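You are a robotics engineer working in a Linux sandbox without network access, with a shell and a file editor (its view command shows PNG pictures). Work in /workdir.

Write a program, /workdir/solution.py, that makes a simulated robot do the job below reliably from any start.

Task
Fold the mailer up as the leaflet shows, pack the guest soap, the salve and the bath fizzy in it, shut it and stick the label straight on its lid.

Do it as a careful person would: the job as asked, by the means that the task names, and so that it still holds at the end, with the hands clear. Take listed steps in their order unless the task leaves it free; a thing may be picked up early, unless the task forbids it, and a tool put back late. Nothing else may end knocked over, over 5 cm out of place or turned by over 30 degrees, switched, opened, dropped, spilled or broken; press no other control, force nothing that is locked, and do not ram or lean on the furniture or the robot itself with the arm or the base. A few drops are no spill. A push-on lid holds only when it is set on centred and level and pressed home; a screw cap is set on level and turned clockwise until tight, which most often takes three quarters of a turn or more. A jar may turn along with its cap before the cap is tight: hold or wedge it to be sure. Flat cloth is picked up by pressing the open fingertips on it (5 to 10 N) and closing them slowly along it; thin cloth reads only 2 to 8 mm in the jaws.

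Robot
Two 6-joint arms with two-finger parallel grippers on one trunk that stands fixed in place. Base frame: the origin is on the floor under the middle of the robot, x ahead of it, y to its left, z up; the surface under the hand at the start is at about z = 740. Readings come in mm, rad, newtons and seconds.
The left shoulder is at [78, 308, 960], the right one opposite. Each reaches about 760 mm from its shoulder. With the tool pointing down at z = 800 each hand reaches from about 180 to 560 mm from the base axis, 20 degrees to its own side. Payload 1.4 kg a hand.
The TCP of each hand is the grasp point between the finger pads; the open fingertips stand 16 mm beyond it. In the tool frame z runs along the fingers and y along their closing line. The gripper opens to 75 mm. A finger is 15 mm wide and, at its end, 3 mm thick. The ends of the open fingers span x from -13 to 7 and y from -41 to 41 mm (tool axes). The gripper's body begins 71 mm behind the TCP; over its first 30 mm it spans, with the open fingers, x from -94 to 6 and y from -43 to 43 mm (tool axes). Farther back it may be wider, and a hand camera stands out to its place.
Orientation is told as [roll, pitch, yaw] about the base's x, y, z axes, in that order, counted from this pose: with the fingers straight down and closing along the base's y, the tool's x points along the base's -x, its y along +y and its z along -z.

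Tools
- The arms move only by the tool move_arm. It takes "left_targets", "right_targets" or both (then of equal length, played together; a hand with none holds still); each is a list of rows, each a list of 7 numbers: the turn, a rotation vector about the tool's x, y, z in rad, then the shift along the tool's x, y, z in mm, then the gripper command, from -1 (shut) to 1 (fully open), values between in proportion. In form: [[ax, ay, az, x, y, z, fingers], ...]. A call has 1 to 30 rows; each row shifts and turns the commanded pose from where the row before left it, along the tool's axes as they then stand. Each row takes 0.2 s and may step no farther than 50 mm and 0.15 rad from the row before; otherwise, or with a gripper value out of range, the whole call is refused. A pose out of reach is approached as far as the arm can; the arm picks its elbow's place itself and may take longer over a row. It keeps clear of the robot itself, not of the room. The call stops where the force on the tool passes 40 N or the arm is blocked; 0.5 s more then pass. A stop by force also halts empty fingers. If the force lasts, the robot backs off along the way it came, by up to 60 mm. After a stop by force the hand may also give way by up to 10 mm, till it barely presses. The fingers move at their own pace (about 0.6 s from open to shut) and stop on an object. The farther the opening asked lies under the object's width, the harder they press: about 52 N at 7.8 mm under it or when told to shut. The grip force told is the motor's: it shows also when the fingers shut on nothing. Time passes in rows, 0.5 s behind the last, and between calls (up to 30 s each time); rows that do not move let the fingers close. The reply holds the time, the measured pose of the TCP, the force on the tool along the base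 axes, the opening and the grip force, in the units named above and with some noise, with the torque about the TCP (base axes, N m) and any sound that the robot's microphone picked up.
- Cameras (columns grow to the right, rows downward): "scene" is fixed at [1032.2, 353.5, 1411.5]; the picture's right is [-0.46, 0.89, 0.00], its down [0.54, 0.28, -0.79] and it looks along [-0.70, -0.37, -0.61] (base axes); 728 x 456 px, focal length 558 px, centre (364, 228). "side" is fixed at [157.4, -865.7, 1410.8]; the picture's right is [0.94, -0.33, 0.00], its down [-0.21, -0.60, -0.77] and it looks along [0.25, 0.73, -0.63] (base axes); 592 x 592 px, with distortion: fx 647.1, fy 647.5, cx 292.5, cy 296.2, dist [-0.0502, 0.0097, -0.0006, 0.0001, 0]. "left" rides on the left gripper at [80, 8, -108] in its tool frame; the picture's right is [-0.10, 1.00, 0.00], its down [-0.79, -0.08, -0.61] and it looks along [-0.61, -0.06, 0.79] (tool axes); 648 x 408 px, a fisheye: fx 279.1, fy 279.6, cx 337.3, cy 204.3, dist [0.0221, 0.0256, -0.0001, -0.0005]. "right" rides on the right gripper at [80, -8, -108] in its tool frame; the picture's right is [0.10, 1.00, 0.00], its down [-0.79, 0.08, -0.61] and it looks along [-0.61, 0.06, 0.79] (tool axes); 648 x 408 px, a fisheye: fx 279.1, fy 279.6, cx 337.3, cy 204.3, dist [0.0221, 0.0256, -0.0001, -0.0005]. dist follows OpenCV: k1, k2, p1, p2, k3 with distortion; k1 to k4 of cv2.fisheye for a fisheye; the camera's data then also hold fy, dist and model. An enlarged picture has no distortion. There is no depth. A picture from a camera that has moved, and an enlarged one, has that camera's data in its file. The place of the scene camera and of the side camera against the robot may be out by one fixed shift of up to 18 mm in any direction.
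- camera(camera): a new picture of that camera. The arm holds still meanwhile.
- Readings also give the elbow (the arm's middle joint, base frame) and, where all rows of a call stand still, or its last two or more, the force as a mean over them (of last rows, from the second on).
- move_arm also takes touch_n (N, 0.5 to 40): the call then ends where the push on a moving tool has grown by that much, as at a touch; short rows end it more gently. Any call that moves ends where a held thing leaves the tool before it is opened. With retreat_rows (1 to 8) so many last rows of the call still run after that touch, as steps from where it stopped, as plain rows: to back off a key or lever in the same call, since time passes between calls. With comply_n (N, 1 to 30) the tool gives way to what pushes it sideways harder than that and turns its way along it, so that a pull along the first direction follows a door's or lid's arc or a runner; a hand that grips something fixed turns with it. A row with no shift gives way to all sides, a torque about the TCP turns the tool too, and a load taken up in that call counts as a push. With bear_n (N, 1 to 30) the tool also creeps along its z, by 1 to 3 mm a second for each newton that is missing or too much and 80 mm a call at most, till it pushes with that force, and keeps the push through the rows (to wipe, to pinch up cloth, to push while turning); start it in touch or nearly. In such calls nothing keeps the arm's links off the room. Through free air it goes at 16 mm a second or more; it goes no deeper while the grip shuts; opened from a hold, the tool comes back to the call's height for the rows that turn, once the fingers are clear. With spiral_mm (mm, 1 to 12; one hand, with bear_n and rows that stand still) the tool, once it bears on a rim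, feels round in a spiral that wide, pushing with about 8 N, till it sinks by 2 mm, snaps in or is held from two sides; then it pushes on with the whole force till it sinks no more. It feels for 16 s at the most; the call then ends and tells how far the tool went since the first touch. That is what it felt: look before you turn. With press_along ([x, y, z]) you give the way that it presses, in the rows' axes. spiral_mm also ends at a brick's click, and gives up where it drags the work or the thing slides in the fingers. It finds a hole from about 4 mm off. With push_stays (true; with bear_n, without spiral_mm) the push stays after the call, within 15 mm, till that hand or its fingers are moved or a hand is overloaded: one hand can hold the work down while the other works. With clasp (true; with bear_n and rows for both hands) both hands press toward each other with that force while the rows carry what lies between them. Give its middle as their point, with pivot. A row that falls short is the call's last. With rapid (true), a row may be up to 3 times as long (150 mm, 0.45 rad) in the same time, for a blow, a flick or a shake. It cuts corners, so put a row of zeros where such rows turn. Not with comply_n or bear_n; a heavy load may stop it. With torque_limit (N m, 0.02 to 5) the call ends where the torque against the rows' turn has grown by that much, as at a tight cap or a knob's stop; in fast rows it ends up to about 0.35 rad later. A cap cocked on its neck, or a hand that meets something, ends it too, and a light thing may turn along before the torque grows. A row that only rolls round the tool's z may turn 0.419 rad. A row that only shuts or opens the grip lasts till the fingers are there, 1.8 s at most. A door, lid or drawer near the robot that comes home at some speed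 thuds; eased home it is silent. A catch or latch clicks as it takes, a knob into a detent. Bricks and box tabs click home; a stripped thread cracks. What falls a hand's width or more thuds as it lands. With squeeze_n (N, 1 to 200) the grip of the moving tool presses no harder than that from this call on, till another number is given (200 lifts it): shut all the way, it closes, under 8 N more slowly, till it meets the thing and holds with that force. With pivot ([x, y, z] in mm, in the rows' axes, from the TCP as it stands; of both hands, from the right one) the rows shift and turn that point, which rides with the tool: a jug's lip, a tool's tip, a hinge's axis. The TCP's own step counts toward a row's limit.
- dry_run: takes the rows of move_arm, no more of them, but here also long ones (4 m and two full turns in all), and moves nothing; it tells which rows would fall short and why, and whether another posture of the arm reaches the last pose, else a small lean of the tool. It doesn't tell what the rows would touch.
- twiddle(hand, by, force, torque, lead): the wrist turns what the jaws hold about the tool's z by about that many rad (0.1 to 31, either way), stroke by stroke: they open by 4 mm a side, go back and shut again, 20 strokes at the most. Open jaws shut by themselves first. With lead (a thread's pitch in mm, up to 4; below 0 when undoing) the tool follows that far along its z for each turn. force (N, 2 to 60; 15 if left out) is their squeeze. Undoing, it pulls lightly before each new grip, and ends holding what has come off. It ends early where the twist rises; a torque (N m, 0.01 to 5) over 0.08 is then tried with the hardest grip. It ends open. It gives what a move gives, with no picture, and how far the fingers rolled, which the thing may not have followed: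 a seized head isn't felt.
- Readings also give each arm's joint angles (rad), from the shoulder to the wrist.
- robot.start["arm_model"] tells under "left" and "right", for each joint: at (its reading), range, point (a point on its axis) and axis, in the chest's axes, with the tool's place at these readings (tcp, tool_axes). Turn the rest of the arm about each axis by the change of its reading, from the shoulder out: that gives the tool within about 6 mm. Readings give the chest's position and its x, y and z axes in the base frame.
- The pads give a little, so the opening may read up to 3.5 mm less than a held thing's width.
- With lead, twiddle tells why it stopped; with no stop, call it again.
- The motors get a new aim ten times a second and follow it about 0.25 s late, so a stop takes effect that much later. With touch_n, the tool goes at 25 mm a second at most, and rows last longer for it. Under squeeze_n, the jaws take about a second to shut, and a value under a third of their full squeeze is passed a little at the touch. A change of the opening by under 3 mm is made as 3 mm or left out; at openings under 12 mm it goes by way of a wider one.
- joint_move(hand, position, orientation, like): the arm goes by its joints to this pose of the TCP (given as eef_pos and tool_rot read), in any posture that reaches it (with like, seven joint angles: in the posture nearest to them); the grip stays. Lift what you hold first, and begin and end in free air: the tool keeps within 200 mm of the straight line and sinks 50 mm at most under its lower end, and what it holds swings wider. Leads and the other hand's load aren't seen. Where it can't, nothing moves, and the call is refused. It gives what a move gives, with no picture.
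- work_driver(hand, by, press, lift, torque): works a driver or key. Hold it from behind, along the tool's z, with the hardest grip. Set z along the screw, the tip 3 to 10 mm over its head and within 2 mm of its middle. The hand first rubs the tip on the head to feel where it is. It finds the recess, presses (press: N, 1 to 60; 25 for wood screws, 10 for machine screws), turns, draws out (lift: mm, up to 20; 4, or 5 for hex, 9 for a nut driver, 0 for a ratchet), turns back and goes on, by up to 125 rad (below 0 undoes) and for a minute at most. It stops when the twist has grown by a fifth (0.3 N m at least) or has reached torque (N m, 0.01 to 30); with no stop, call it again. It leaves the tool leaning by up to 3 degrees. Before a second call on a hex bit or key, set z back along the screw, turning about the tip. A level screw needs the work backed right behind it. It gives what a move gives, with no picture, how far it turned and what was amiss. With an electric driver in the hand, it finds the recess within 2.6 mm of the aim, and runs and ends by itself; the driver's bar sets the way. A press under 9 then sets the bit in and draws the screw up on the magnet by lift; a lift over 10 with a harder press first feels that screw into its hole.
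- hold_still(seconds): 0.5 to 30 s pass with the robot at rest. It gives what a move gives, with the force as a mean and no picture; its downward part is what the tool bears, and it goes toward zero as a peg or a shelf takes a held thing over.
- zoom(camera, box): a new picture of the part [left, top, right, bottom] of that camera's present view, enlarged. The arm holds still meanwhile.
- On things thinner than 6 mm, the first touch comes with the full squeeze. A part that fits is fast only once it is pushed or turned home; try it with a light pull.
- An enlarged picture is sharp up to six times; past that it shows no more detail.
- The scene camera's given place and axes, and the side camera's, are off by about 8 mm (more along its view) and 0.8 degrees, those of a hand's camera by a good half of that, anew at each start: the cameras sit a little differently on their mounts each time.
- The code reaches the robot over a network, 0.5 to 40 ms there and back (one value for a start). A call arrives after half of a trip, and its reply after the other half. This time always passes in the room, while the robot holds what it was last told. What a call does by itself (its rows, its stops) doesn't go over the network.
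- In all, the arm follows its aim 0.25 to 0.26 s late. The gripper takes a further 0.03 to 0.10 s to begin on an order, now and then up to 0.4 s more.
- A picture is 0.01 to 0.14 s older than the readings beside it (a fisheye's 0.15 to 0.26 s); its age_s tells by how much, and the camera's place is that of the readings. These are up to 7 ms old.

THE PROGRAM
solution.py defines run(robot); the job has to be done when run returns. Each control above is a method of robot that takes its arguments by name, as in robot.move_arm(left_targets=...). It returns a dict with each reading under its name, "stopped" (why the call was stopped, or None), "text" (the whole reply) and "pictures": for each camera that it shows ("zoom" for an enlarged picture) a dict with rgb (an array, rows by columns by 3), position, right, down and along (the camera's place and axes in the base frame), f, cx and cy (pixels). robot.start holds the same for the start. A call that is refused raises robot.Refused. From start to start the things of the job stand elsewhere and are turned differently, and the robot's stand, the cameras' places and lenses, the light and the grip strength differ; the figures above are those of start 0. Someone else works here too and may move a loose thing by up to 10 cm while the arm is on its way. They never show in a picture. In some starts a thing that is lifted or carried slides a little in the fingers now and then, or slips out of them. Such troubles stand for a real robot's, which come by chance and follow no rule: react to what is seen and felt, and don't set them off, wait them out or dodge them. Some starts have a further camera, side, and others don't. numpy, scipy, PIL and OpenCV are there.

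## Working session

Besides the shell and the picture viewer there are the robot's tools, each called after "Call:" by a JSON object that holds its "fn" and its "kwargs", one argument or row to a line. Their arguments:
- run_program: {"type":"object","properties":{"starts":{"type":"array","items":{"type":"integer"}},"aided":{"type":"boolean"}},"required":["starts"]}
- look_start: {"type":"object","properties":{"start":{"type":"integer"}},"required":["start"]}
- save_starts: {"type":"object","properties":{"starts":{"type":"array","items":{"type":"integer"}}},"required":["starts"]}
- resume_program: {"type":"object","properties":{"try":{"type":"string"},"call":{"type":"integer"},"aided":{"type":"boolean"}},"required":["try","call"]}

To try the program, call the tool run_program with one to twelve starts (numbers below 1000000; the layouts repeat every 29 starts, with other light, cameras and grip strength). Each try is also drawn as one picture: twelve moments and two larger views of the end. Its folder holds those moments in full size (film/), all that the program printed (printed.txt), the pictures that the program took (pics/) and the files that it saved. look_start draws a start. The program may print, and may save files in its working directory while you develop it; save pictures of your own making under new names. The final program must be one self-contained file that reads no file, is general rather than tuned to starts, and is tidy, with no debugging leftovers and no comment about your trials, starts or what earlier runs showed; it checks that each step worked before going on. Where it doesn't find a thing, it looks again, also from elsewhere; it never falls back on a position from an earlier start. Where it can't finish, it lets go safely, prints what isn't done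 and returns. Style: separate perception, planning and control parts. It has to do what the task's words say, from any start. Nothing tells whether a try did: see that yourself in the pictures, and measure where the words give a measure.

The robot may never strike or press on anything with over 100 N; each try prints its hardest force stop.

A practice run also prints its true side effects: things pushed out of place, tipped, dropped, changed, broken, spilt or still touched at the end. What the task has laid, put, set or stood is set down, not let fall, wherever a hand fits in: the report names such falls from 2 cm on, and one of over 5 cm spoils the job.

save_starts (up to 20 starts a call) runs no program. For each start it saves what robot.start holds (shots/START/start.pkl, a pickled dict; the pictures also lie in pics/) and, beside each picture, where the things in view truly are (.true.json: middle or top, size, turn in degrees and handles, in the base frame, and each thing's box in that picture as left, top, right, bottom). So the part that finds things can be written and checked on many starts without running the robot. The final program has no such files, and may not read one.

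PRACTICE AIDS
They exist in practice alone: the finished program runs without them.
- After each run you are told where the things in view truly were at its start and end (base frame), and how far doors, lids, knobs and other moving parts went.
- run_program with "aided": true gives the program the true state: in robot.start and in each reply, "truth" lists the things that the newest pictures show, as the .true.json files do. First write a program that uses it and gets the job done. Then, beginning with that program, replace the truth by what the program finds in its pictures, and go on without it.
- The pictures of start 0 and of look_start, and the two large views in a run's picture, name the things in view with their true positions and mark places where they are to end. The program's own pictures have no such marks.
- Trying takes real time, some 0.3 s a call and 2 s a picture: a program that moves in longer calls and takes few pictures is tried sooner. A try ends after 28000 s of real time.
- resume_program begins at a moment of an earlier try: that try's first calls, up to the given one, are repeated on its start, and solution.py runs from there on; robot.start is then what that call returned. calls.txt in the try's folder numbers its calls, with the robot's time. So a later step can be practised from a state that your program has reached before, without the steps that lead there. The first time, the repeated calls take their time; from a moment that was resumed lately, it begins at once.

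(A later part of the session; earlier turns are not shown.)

Call:
{"fn": "resume_program", "kwargs": {
  "try": "032_start3",
  "call": 132,
  "aided": true
}}

```text
start 3: the program ran to its end; ended at 211 s after 36 calls; force stops 0; side effects: none; picture: runs/036_start3/film.png
truly, at the start (base frame, mm): mailer middle [417.0, -44.0, 741.0], turned -102.0 degrees; guest soap middle [525.0, 282.0, 757.0], turned 115.0 degrees; mailer inside top [420.0, -45.0, 743.0], turned -102.0 degrees; salve middle [602.0, 278.0, 756.0], turned 107.0 degrees; bath fizzy middle [620.0, 357.0, 756.0], turned -68.0 degrees; label middle [502.0, -438.0, 815.0], turned -72.0 degrees; body wash bottle middle [249.0, 667.0, 1155.0], turned 3.0 degrees; body wash bottle middle [368.0, 668.0, 1155.0], turned -3.0 degrees; body lotion bottle middle [249.0, 666.0, 842.0], turned 0.0 degrees; body wash bottle middle [309.0, 713.0, 1155.0], turned -1.0 degrees; body lotion bottle middle [132.0, 661.0, 842.0], turned 1.0 degrees; body lotion bottle middle [367.0, 664.0, 842.0], turned 1.0 degrees; body lotion bottle middle [310.0, 706.0, 842.0], turned 7.0 degrees; body wash bottle middle [426.0, 713.0, 1155.0], turned 7.0 degrees; body wash bottle middle [485.0, 672.0, 1155.0], turned 0.0 degrees; body lotion bottle middle [74.0, 706.0, 842.0], turned 5.0 degrees
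truly, at the end (base frame, mm): mailer middle [375.0, -24.0, 741.0], turned -90.0 degrees; guest soap middle [525.0, 282.0, 757.0], turned 115.0 degrees; mailer inside top [379.0, -24.0, 743.0], turned -90.0 degrees; salve middle [602.0, 278.0, 756.0], turned 107.0 degrees; bath fizzy middle [620.0, 357.0, 756.0], turned -68.0 degrees; label middle [502.0, -438.0, 815.0], turned -72.0 degrees; mailer front wall middle [290.0, -24.0, 742.0], turned to 0.0 degrees (shut 90.0, open 0.0); mailer back wall middle [440.0, -24.0, 769.0], turned to 72.6 degrees (shut 90.0, open 0.0); mailer left outer wall middle [375.0, 103.0, 742.0], turned to 0.3 degrees (shut 90.0, open 0.0); mailer left front ear middle [291.0, 96.0, 742.0], turned to 0.0 degrees (shut 90.0, open 0.0); mailer left back ear middle [440.0, 96.0, 768.0], turned to -0.3 degrees (shut 90.0, open 0.0); mailer lid middle [465.0, -24.0, 849.0], turned to 0.1 degrees (shut 90.0, open 0.0); mailer left wall top middle [375.0, 136.0, 742.0], turned to -0.0 degrees (shut 90.0, open 0.0); mailer left lid wing middle [465.0, 84.0, 850.0], turned to 0.2 degrees (shut 90.0, open 0.0); mailer right outer wall middle [375.0, -152.0, 742.0], turned to 0.2 degrees (shut 90.0, open 0.0); mailer right front ear middle [291.0, -144.0, 742.0], turned to 0.0 degrees (shut 90.0, open 0.0)
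truly, parts that move: mailer right inner wall turns from 90 (shut) to 0 (open) degrees: -0 at the start, -0 to -0 on the way, -0 at the end; mailer right lid wing turns from 90 (shut) to 0 (open) degrees: 8.8 at the start, 8.8 to 8.8 on the way, 8.8 at the end; mailer right wall top turns from 90 (shut) to 0 (open) degrees: -0 at the start, -0 to -0 on the way, -0 at the end; mailer right front ear turns from 90 (shut) to 0 (open) degrees: 0 at the start, 0 to 0 on the way, 0 at the end; mailer left inner wall turns from 90 (shut) to 0 (open) degrees: -0 at the start, -0 to -0 on the way, -0 at the end; mailer right outer wall turns from 90 (shut) to 0 (open) degrees: 0.2 at the start, 0.2 to 0.2 on the way, 0.2 at the end; mailer left wall top turns from 90 (shut) to 0 (open) degrees: -0 at the start, -0 to -0 on the way, -0 at the end; mailer right back ear turns from 90 (shut) to 0 (open) degrees: -0.1 at the start, -0.1 to -0.1 on the way, -0.1 at the end
```

```bash
cd /workdir && ./last.sh 4 250
```

```text
runs/036_start3 10:10
observe [374. -22. 742. -90.   0.]
(42, -9) 0 [ 20.  -20.    7.2] [-18.8 -19.3   8.9] [ 2.  1. -2.] [-2. -2.  6.]
(42, -9) 4 [ 20.  -20.    7.2] [-18.6 -19.2   8.6] [ 0.  0. -5.] [-2. -1.  9.]
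(42, -9) 10 [ 20.  -20.    7.2] [-19.3 -19.8   7.6] [ -0.   0. -11.] [-3. -1. 15.]
(42, -9) 20 [ 20.  -20.    7.2] [-20.3 -21.2   5.5] [ -2.  -1. -18.] [-8. -4. 27.]
(42, -9) 28 [ 20.  -20.    7.2] [-22.7 -23.9   0.6] [ -6.  -1. -20.] [-6. -2. 28.]
(0, 0) 0 [ 20. -20.   3.] [-19.4 -20.2   4. ] [-0.  0. -1.] [-3. -2.  2.]
(0, 0) 4 [ 20. -20.   3.] [-19.5 -20.7   2.3] [-0.  0. -2.] [1. 2. 6.]
(0, 0) 10 [ 20. -20.   3.] [-20.1 -20.9   1.2] [ 0.  1. -9.] [-2. -1.  9.]
(0, 0) 20 [ 20. -20.   3.] [-20.8 -21.   -0.1] [  0.   1. -16.] [-1. -0. 19.]
(0, 0) 28 [ 20. -20.   3.] [-22.5 -23.2  -1.9] [  0.   1. -21.] [ 1.  0. 25.]
(25, 0) 0 [ 20.  -20.    4.1] [-20.6 -19.9   4.6] [ 2. -0. -1.] [-3. -5.  3.]
(25, 0) 4 [ 20.  -20.    4.1] [-22.1 -20.8   2.6] [ 0.  0. -3.] [-0.  0.  6.]
(25, 0) 10 [ 20.  -20.    4.1] [-22.7 -21.2   1.4] [-0.  0. -7.] [ 0. -0. 10.]
(25, 0) 20 [ 20.  -20.    4.1] [-23.  -22.5  -0.2] [ -0.   1. -18.] [-1. -0. 20.]
(25, 0) 28 [ 20.  -20.    4.1] [-24.3 -24.5  -2. ] [ -1.   1. -24.] [-3.  1. 26.]
```

View /workdir/tmp/m.png

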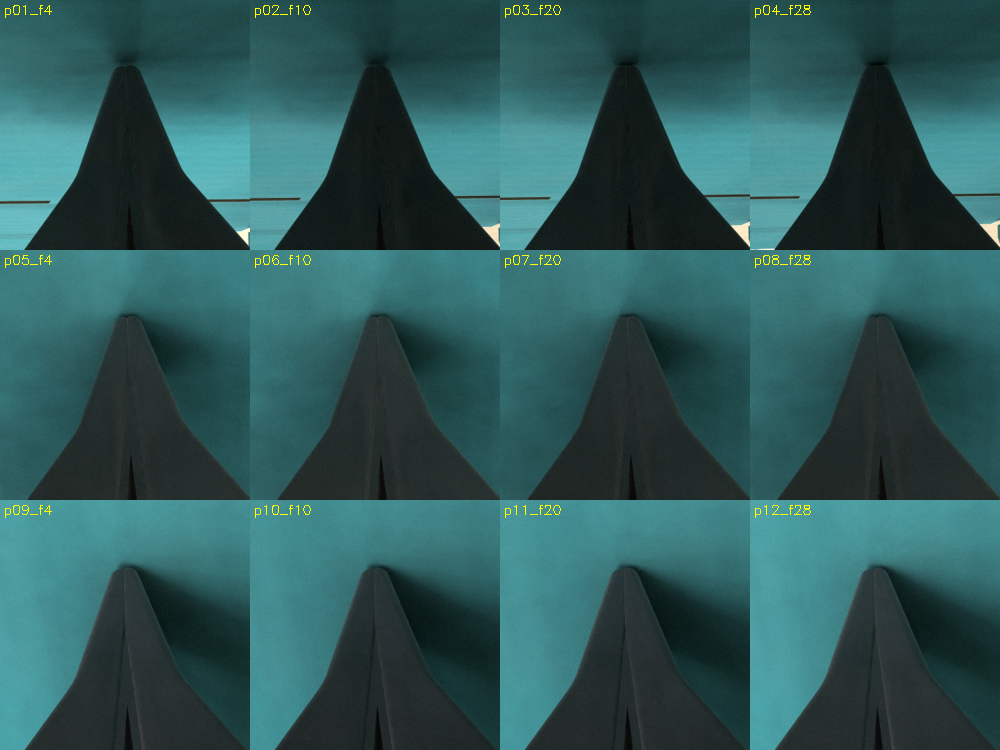

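```bash
cd /workdir
sed -i 's/mu=(1.0,0.8,0.5)/mu=(1.0,0.5,0.5)/' sim.py
python3 - <<'E'
s=open('src/45_folds.py').read()
s=s.replace('''beside.but(force=5 * DOWN),
              touch.but(force=5 * DOWN - THRUST * outward)]''','''beside.but(force=4 * DOWN)]
    stroke += [touch.but(force=press * DOWN - thrust * outward)
               for press, thrust in ((5, 4), (5, 8), (10, 8), (11, THRUST), (7, THRUST), (3, THRUST))]''')
s=s.replace('def pin_down(spot, heading, lean, height=110)','def pin_down(spot, heading, lean, against=(0, 0))').replace('(0, 0, height)','(0, 0, 110)').replace('touch.but(force=20 * DOWN)]','touch.but(force=15 * DOWN),\n            touch.but(force=20 * DOWN + 6 * np.array([*against, 0]))]')
open('src/45_folds.py','w').write(s)
E
cat > exp/e21.py <<'E'
Job.observe=true_observe
def run(robot):
    job=begin(robot); rig=job.rig; job.observe()
    job.do('left',pin_down((20, 20), -15, (42, -9),(0,-1)),80); close(job,'b','left',(0,-80,3),15)
    def rep(tag):
        p=inverse(job.box)@rig.tip('right'); q=apply(p,(0,np.sign(p[:3,1]@FORWARD)*20,0))
        return f"{tag} {q[1:]} {est(job,'right')[1:]} {tangles(job).get('front')}"
    for dy,dz in((0,0),(0,2),(0,-2),(3,0),(-3,0),(3,2),(-3,-2),(-3,2),(0,3.5)):
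        st=[w.but((0,dy,dz)) for w in lift_edge((35,-114.3),(0,-1),0,57.8,11)]
        job.do('right',st[1:9] if dy or dz else st[:9]); s=rep(f'{dy} {dz}')
        job.go('right',st[9:14]); s+=rep(' up'); job.go('right',st[-2:]); say(s,'->',tangles(job).get('front'),tbox(job),est(job,'left'))
        w=st[1].but((0,20,0)); job.go('right',[w.but((0,-30,20)),w.but((0,0,20)),w.but((0,0,-2),force=5*DOWN),w.but((0,0,20)),w.but((0,-30,20))],100)
        b=tbox(job); job.box=on_table(b[0],b[1]-1,b[3])
E
python3 build.py exp/e21.py runs/032_start3/ck_back.pkl
```

```text
resume at call 132
```

Call:
{"fn": "resume_program", "kwargs": {
  "try": "032_start3",
  "call": 132,
  "aided": true
}}

```text
start 3: the program ran to its end; ended at 273 s after 48 calls; force stops 0; side effects: wj mailer is still touched; picture: runs/037_start3/film.png
truly, at the start (base frame, mm): mailer middle [417.0, -44.0, 741.0], turned -102.0 degrees; guest soap middle [525.0, 282.0, 757.0], turned 115.0 degrees; mailer inside top [420.0, -45.0, 743.0], turned -102.0 degrees; salve middle [602.0, 278.0, 756.0], turned 107.0 degrees; bath fizzy middle [620.0, 357.0, 756.0], turned -68.0 degrees; label middle [502.0, -438.0, 815.0], turned -72.0 degrees; body wash bottle middle [249.0, 667.0, 1155.0], turned 3.0 degrees; body wash bottle middle [368.0, 668.0, 1155.0], turned -3.0 degrees; body lotion bottle middle [249.0, 666.0, 842.0], turned 0.0 degrees; body wash bottle middle [309.0, 713.0, 1155.0], turned -1.0 degrees; body lotion bottle middle [132.0, 661.0, 842.0], turned 1.0 degrees; body lotion bottle middle [367.0, 664.0, 842.0], turned 1.0 degrees; body lotion bottle middle [310.0, 706.0, 842.0], turned 7.0 degrees; body wash bottle middle [426.0, 713.0, 1155.0], turned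 7.0 degrees; body wash bottle middle [485.0, 672.0, 1155.0], turned 0.0 degrees; body lotion bottle middle [74.0, 706.0, 842.0], turned 5.0 degrees
truly, at the end (base frame, mm): mailer middle [392.0, -31.0, 741.0], turned -82.0 degrees; guest soap middle [525.0, 282.0, 757.0], turned 115.0 degrees; mailer inside top [396.0, -30.0, 743.0], turned -82.0 degrees; salve middle [602.0, 278.0, 756.0], turned 107.0 degrees; bath fizzy middle [620.0, 357.0, 756.0], turned -68.0 degrees; label middle [502.0, -438.0, 815.0], turned -72.0 degrees; mailer front wall middle [308.0, -43.0, 742.0], turned to 0.1 degrees (shut 90.0, open 0.0); mailer back wall middle [457.0, -22.0, 769.0], turned to 71.5 degrees (shut 90.0, open 0.0); mailer left outer wall middle [374.0, 95.0, 742.0], turned to 0.2 degrees (shut 90.0, open 0.0); mailer left back ear middle [440.0, 97.0, 768.0], turned to -0.2 degrees (shut 90.0, open 0.0); mailer right front ear middle [326.0, -162.0, 742.0], turned to 0.0 degrees (shut 90.0, open 0.0); mailer left wall top middle [370.0, 127.0, 742.0], turned to -0.0 degrees (shut 90.0, open 0.0); mailer left front ear middle [292.0, 76.0, 742.0], turned to 0.0 degrees (shut 90.0, open 0.0); mailer lid middle [484.0, -18.0, 849.0], turned to 0.1 degrees (shut 90.0, open 0.0); mailer left lid wing middle [468.0, 89.0, 850.0], turned to 0.2 degrees (shut 90.0, open 0.0); mailer right outer wall middle [411.0, -157.0, 742.0], turned to 0.0 degrees (shut 90.0, open 0.0)
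truly, parts that move: mailer right inner wall turns from 90 (shut) to 0 (open) degrees: -0 at the start, -0 to -0 on the way, -0 at the end; mailer right lid wing turns from 90 (shut) to 0 (open) degrees: 8.8 at the start, 8.8 to 8.8 on the way, 8.8 at the end; mailer right wall top turns from 90 (shut) to 0 (open) degrees: -0 at the start, -0 to -0 on the way, -0 at the end; mailer right front ear turns from 90 (shut) to 0 (open) degrees: 0 at the start, 0 to 0 on the way, 0 at the end; mailer left inner wall turns from 90 (shut) to 0 (open) degrees: -0 at the start, -0 to -0 on the way, -0 at the end; mailer right outer wall turns from 90 (shut) to 0 (open) degrees: 0.2 at the start, 0 to 0.2 on the way, 0 at the end; mailer left wall top turns from 90 (shut) to 0 (open) degrees: -0 at the start, -0 to -0 on the way, -0 at the end; mailer right back ear turns from 90 (shut) to 0 (open) degrees: -0.1 at the start, -0.1 to -0.1 on the way, -0.1 at the end
```

```bash
cd /workdir && ./last.sh 4 250
```

```text
runs/037_start3 10:13
observe [374. -22. 742. -90.   0.]
0 0 [-107.9    1.4] [9. 0.] 0.4 up [-90.7  15.1] [2. 1.] 0.4 -> 0.4 [378. -25. 741. -88.   0.] [ -2.  -5. -18.]
0 2 [-108.6    3. ] [10. -1.] 0.2 up [-86.9  18.2] [-2.  5.] 0.0 -> 0.0 [380. -26. 741. -87.   0.] [ -3.  -6. -17.]
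0 -2 [-108.9    0.2] [11. -5.] -0.0 up [-93.7  11.4] [2. 5.] 0.3 -> 0.3 [383. -27. 741. -86.   0.] [ -5.  -6. -16.]
3 0 [-108.     0.9] [10. -1.] 0.3 up [-88.5  14.7] [1. 4.] 0.2 -> 0.2 [387. -29. 741. -85.   0.] [ -5.  -7. -16.]
-3 0 [-110.7    0.9] [9. 0.] 0.2 up [-92.1  15.6] [0. 3.] 0.4 -> 0.4 [389. -30. 741. -84.   0.] [ -6.  -7. -15.]
3 2 [-107.7    2.2] [10. -1.] 0.2 up [-82.3  18.7] [-1.  4.] 0.0 -> 0.0 [391. -30. 741. -82.   0.] [ -7.  -7. -15.]
-3 -2 [-111.1    0.5] [11. -6.] 0.1 up [-90.9  14.4] [0. 3.] 0.9 -> 0.9 [392. -31. 741. -82.   0.] [ -8.  -8. -14.]
-3 2 [-110.6    3.4] [10. -1.] 0.7 up [-87.9  19.3] [-1.  2.] 0.1 -> 0.1 [392. -31. 741. -82.   0.] [ -8.  -8. -14.]
0 3.5 [-87.7   8.9] [-1.  5.] 0.1 up [-84.6  20.5] [-2.  5.] 0.1 -> 0.1 [392. -31. 741. -82.   0.] [ -8.  -8. -14.]
```

```bash
cd /workdir && wc -l src/*.py exp/dev.py des.py sim.py
```

```text
  100 src/00_head.py
   62 src/10_mailer.py
  143 src/20_arm.py
  173 src/30_view.py
   54 src/40_plan.py
   29 src/42_room.py
  180 src/45_folds.py
  138 src/50_control.py
  155 src/60_job.py
  140 exp/dev.py
   54 des.py
  149 sim.py
 1377 total
```

```bash
cd /workdir && cat src/00_head.py src/10_mailer.py src/20_arm.py
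```

```text
"""Fold a gift mailer, pack it, shut it and label it.

Lengths are in mm.  A pose is a 4 x 4 matrix.  A hand's pose is that of its fingertips, with the
tool's axes.  The box frame lies on the table under the middle of the mailer's bottom, with X to
the right and Y towards the lid.
"""
import contextlib
import copy

import cv2
import numpy as np
from scipy import ndimage
from scipy.optimize import least_squares

TABLE_Z = 740.0
HANDS = ("left", "right")
SIDE = {"left": -1, "right": 1}
OTHER = {"left": "right", "right": "left"}
RIGHTWARD, FORWARD, DOWN = np.diag([1.0, -1.0, -1.0])


class Failure(Exception):
    """A step that could not be done."""


# ======================================================================================
# Geometry
# ======================================================================================

def unit(v):
    v = np.asarray(v, float)
    return v / (np.linalg.norm(v, axis=-1, keepdims=True) + 1e-12)


def sind(degrees):
    return np.sin(np.radians(degrees))


def cosd(degrees):
    return np.cos(np.radians(degrees))


def rotation(vector):
    return cv2.Rodrigues(np.asarray(vector, float))[0]


def rotation_vector(matrix):
    axis = np.array([matrix[2, 1] - matrix[1, 2], matrix[0, 2] - matrix[2, 0],
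                     matrix[1, 0] - matrix[0, 1]]) / 2
    sine = np.linalg.norm(axis)
    return axis * np.arctan2(sine, (np.trace(matrix) - 1) / 2) / max(sine, 1e-12)


def pose(position=(0, 0, 0), axes=None):
    result = np.eye(4)
    result[:3, 3] = position
    if axes is not None:
        result[:3, :3] = axes
    return result


def inverse(frame):
    return pose(-frame[:3, :3].T @ frame[:3, 3], frame[:3, :3].T)


def apply(frame, points):
    return np.asarray(points, float) @ frame[:3, :3].T + frame[:3, 3]


def on_table(x, y, yaw):
    """The frame that lies on the table at x, y, turned by yaw degrees."""
    return pose((x, y, TABLE_Z), rotation((0, 0, np.radians(yaw))))


def place_of(frame):
    """x, y and yaw of a frame that lies on the table."""
    return np.array([frame[0, 3], frame[1, 3], np.degrees(np.arctan2(frame[1, 0], frame[0, 0]))])


def turn_about(point, axis, degrees):
    axes = rotation(unit(axis) * np.radians(degrees))
    return pose(point - axes @ np.asarray(point, float), axes)


def blend(first, second, share):
    turn = rotation_vector(first[:3, :3].T @ second[:3, :3])
    return pose(first[:3, 3] + share * (second[:3, 3] - first[:3, 3]),
                first[:3, :3] @ rotation(share * turn))


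def separation(first, second):
    """Distance (mm) and angle (rad) between two poses."""
    return (np.linalg.norm(first[:3, 3] - second[:3, 3]),
            np.linalg.norm(rotation_vector(first[:3, :3].T @ second[:3, :3])))


def arc(x, y, radius, start, end, count=5):
    return [(x + radius * cosd(a), y + radius * sind(a)) for a in np.linspace(start, end, count)]


# ======================================================================================
# The mailer: its panels as they lie in the flat blank
# ======================================================================================

CARD = 3.0


class Panel:
    """A stiff piece of the blank; it rises about a crease through `hinge` on its parent."""

    def __init__(self, parent, hinge, outward, outline):
        self.parent = parent
        self.hinge = np.array([*hinge, CARD / 2])
        self.axis = np.cross([*outward, 0], [0, 0, 1.0])
        self.outline = np.array(outline, float)


def make_panels():
    def both_halves(half):
        return half + [(-x, y) for x, y in half[::-1] if abs(x) > 1e-6]

    panels = {
        "bottom": Panel(None, (0, 0), (0, 1), both_halves([(98, -56.5), (98, 56.5)])),
        "front": Panel("bottom", (0, -56.5), (0, -1),
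                       both_halves(arc(0, -114.3, 11, 90, 0) + [(95, -114.3), (95, -56.5)])),
        "back": Panel("bottom", (0, 56.5), (0, 1), both_halves([(95, 56.5), (95, 114.3)])),
        "lid": Panel("back", (0, 114.3), (0, 1), both_halves([(87, 114.3), (87, 223)])),
        "tuck": Panel("lid", (0, 223), (0, 1), both_halves([(82, 223)] + arc(60, 252, 22, 0, 90))),
    }
    ear = [(95, 59.5), (142, 59.5), (147, 64.5), (147, 96), (122, 110), (95, 112)]
    wings = [
        ("front ear", "front", 95, [(x, -y) for x, y in ear[::-1]]),
        ("back ear", "back", 95, ear),
        ("outer", "bottom", 98, [(98, -56.5), (101, -57.7), (156.5, -57.7), (156.5, 57.7),
                                 (101, 57.7), (98, 56.5)]),
        ("top", "{} outer", 156.5, [(156.5, -54), (162, -54), (162, 54), (156.5, 54)]),
        ("inner", "{} top", 162, [(162, -54), (218.5, -50.5), (218.5, 50.5), (162, 54)]),
        ("flap", "lid", 87, [(87, 116), (95, 117.5), (105, 123), (115, 132.5), (125, 145.5),
                             (135, 162), (135, 199), (87, 216)]),
    ]
    for hand, side in SIDE.items():
        for name, parent, crease, outline in wings:
            panels[f"{hand} {name}"] = Panel(parent.format(hand), (side * crease, 0), (side, 0),
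                                             [(side * x, y) for x, y in outline[::side]])
    return panels


PANELS = make_panels()
SLOTS = [np.array([(89, 18), (93.5, 18), (93.5, 41), (89, 41)]) * (sx, sy)
         for sx in (-1, 1) for sy in (-1, 1)]


def panel_frames(angles):
    """Where each panel of the flat blank is carried by the given crease angles (degrees)."""
    frames = {"bottom": np.eye(4)}
    for name, panel in PANELS.items():
        if panel.parent:
            frames[name] = frames[panel.parent] @ turn_about(panel.hinge, panel.axis,
                                                             angles.get(name, 0.0))
    return frames


# ======================================================================================
# The arms: kinematics, and what lies between their readings and the truth
# ======================================================================================

JOINT_LOW = np.array([-2.583, -1.536, 0.36, -1.536, 0.2, -2.059])    # short of a straight elbow or wrist
JOINT_HIGH = np.array([3.019, 2.059, 3.054, 1.536, 3.107, 2.059])
JOINT_STIFFNESS = np.array([240.0, 300.0, 280.0, 30.0, 18.0, 15.0])
SHOULDER = np.array([60.0, -300.0, 960.0])
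UPPER_ARM, FOREARM, FOREARM_BEND, WRIST_LINK = 264.0, 252.24, 0.2402, 74.3
TIP_FROM_TCP = np.array([-5.0, 0.0, 16.0])
TIP_FROM_WRIST = np.array([44.0, 0.0, 166.1]) + TIP_FROM_TCP
FULL_GAP, TIP_WIDTH, TIP_THICKNESS = 75.0, 12.0, 2.5
MIRROR = np.diag([1.0, -1.0, 1.0, 1.0])


def as_right(hand, frame):
    """The left arm is the mirror image of the right one."""
    return MIRROR @ frame @ MIRROR if hand == "left" else frame


def joint_angles(hand, tip):
    """The six joint angles for a fingertip pose; the elbow is straight where it is too far."""
    tip = as_right(hand, tip)
    across, _, along = tip[:3, :3].T
    wrist = apply(tip, -TIP_FROM_WRIST) - SHOULDER
    outward = unit([wrist[0], wrist[1], 0])
    normal = np.array([-outward[1], outward[0], 0])
    pitch = np.arctan2(along @ outward, along[2]) % (2 * np.pi)
    swivel = np.cos(pitch) * outward - [0, 0, np.sin(pitch)]
    reach = wrist @ outward - WRIST_LINK * np.sin(pitch) - 20
    height = wrist[2] - WRIST_LINK * np.cos(pitch)
    elbow = np.arccos(np.clip((reach ** 2 + height ** 2 - UPPER_ARM ** 2 - FOREARM ** 2)
                              / (2 * UPPER_ARM * FOREARM), -1, 1))
    shoulder = np.arctan2(reach, height) - np.arctan2(FOREARM * np.sin(elbow),
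                                                      UPPER_ARM + FOREARM * np.cos(elbow))
    return np.array([np.arctan2(outward[1], outward[0]), shoulder, elbow + FOREARM_BEND,
                     pitch - shoulder - elbow - FOREARM_BEND,
                     np.pi / 2 - np.arcsin(np.clip(along @ normal, -1, 1)),
                     np.arctan2(-swivel @ tip[:3, 1], swivel @ across)])


def joint_margin(hand, tip):
    """How far (rad) the nearest joint is from its end; below zero the pose is out of reach."""
    angles = joint_angles(hand, tip)
    return min((angles - JOINT_LOW).min(), (JOINT_HIGH - angles).min())


def arm_chain(angles):
    """Fingertip pose of the right arm, and a point on and the direction of each joint's axis."""
    links = ((0, 0, 0), (20, 0, 0), (0, 0, UPPER_ARM), (-60, 0, 245), (0, 0, WRIST_LINK), (0, 0, 0))
    point, axes, points, directions = SHOULDER, np.eye(3), [], []
    for link, axis, angle in zip(links, (2, 1, 1, 1, 0, 2), angles - [0, 0, 0, 0, np.pi / 2, 0]):
        point = point + axes @ link
        points.append(point)
        directions.append(axes[:, axis])
        axes = axes @ rotation(np.eye(3)[axis] * angle)
    return pose(point + axes @ TIP_FROM_WRIST, axes), np.array(points), np.array(directions)


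def within_reach(hand, tip):
    """This pose, or the nearest one that the joints allow."""
    angles = np.clip(joint_angles(hand, tip), JOINT_LOW + 0.01, JOINT_HIGH - 0.01)
    return as_right(hand, arm_chain(angles)[0])


def gravity_torques(angles):
    """Roughly what the arm's own weight puts on each joint (N m)."""
    tip, points, directions = arm_chain(angles)
    centres = np.array([points[0], points[1:3].mean(0), points[2:4].mean(0),
                        points[4] - 50 * directions[4], points[4], apply(tip, (-39, 0, -116))])
    weights = np.triu(np.tile([0, 13.7, 9.8, 4.5, 3.9, 5.9], (6, 1)))
    moments = (weights @ centres - weights.sum(1)[:, None] * points) / 1000
    return moments[:, 0] * directions[:, 1] - moments[:, 1] * directions[:, 0]


def pushing(hand, tip, force):
    """The pose to aim at so that the soft joints make fingertips held at `tip` exert `force`."""
    angles = joint_angles(hand, tip)
    rest, points, directions = arm_chain(angles)
    levers = np.cross(directions, rest[:3, 3] - points) / 1000
    torques = levers @ (np.asarray(force) * (1, SIDE[hand], 1))
    return tip @ as_right(hand, inverse(rest) @ arm_chain(angles + torques / JOINT_STIFFNESS)[0])


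class ArmModel:
    """Joint offsets, sag and play of one arm, and how its base and its camera really sit."""

    SPREAD = np.r_[0.5, 1, 1, 4, 3, 3,                 # joint offsets, degrees
                   0.01, 0.1, 0.15, 0.5, 0.5, 0.01,    # sag, degrees per N m
                   0.01, 0.01, 0.01, 0.25, 0.25, 0.01, # play, degrees
                   15, 15, 10, 0.4, 0.4, 0.4,          # base, mm and degrees
                   3, 3, 3, 0.5, 0.5, 0.5]             # camera, mm and degrees

    def __init__(self, hand, mount):
        self.hand = hand
        self.mount = mount
        self.errors = np.zeros(len(self.SPREAD))

    def tip_at(self, angles, torques):
        offset, sag, play, base, _ = self.errors.reshape(5, 6)
        tip = arm_chain(angles + np.radians(offset + sag * torques + play * np.tanh(torques / 0.1)))[0]
        tilt = rotation(np.radians(base[3:]))
        return as_right(self.hand, pose(SHOULDER - tilt @ SHOULDER + base[:3], tilt) @ tip)

    def camera_on(self, tip):
        slip = self.errors[-6:]
        return tip @ self.mount @ pose(slip[:3], rotation(np.radians(slip[3:])))

    def true_pose(self, read):
        angles = joint_angles(self.hand, read)
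        nominal = as_right(self.hand, arm_chain(angles)[0])
        return read @ inverse(nominal) @ self.tip_at(angles, gravity_torques(angles))

    def read_pose(self, true):
        read = true
        for _ in range(4):
            read = read @ inverse(self.true_pose(read)) @ true
        return read


def calibrate(models, sightings, blank):
    """Fit the arm models to (hand, read pose, camera pose in the box frame) triples.

    Returns the blank's frame and the root mean square of what is left unexplained (mm).
    """
    postures = [joint_angles(hand, read) for hand, read, _ in sightings]
    torques = [gravity_torques(angles) for angles in postures]

    def misfit(x):
        for hand, share in zip(HANDS, x[3:].reshape(2, -1)):
            models[hand].errors = share * ArmModel.SPREAD
        box, rows = on_table(*x[:3]), []
        for (hand, _, seen), angles, torque in zip(sightings, postures, torques):
            gap = inverse(box @ seen) @ models[hand].camera_on(models[hand].tip_at(angles, torque))
            rows += [apply(gap, (0, 0, 150)) - (0, 0, 150), 150 * rotation_vector(gap[:3, :3])]
        return np.r_[np.ravel(rows) / 0.4, x[3:]]

    fit = least_squares(misfit, np.r_[place_of(blank), np.zeros(2 * len(ArmModel.SPREAD))],
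                        loss="soft_l1", f_scale=2.5, max_nfev=25, ftol=1e-4)
    left_over = misfit(fit.x)[:6 * len(sightings)] * 0.4
    return on_table(*fit.x[:3]), float(np.sqrt(np.mean(left_over ** 2)))
```

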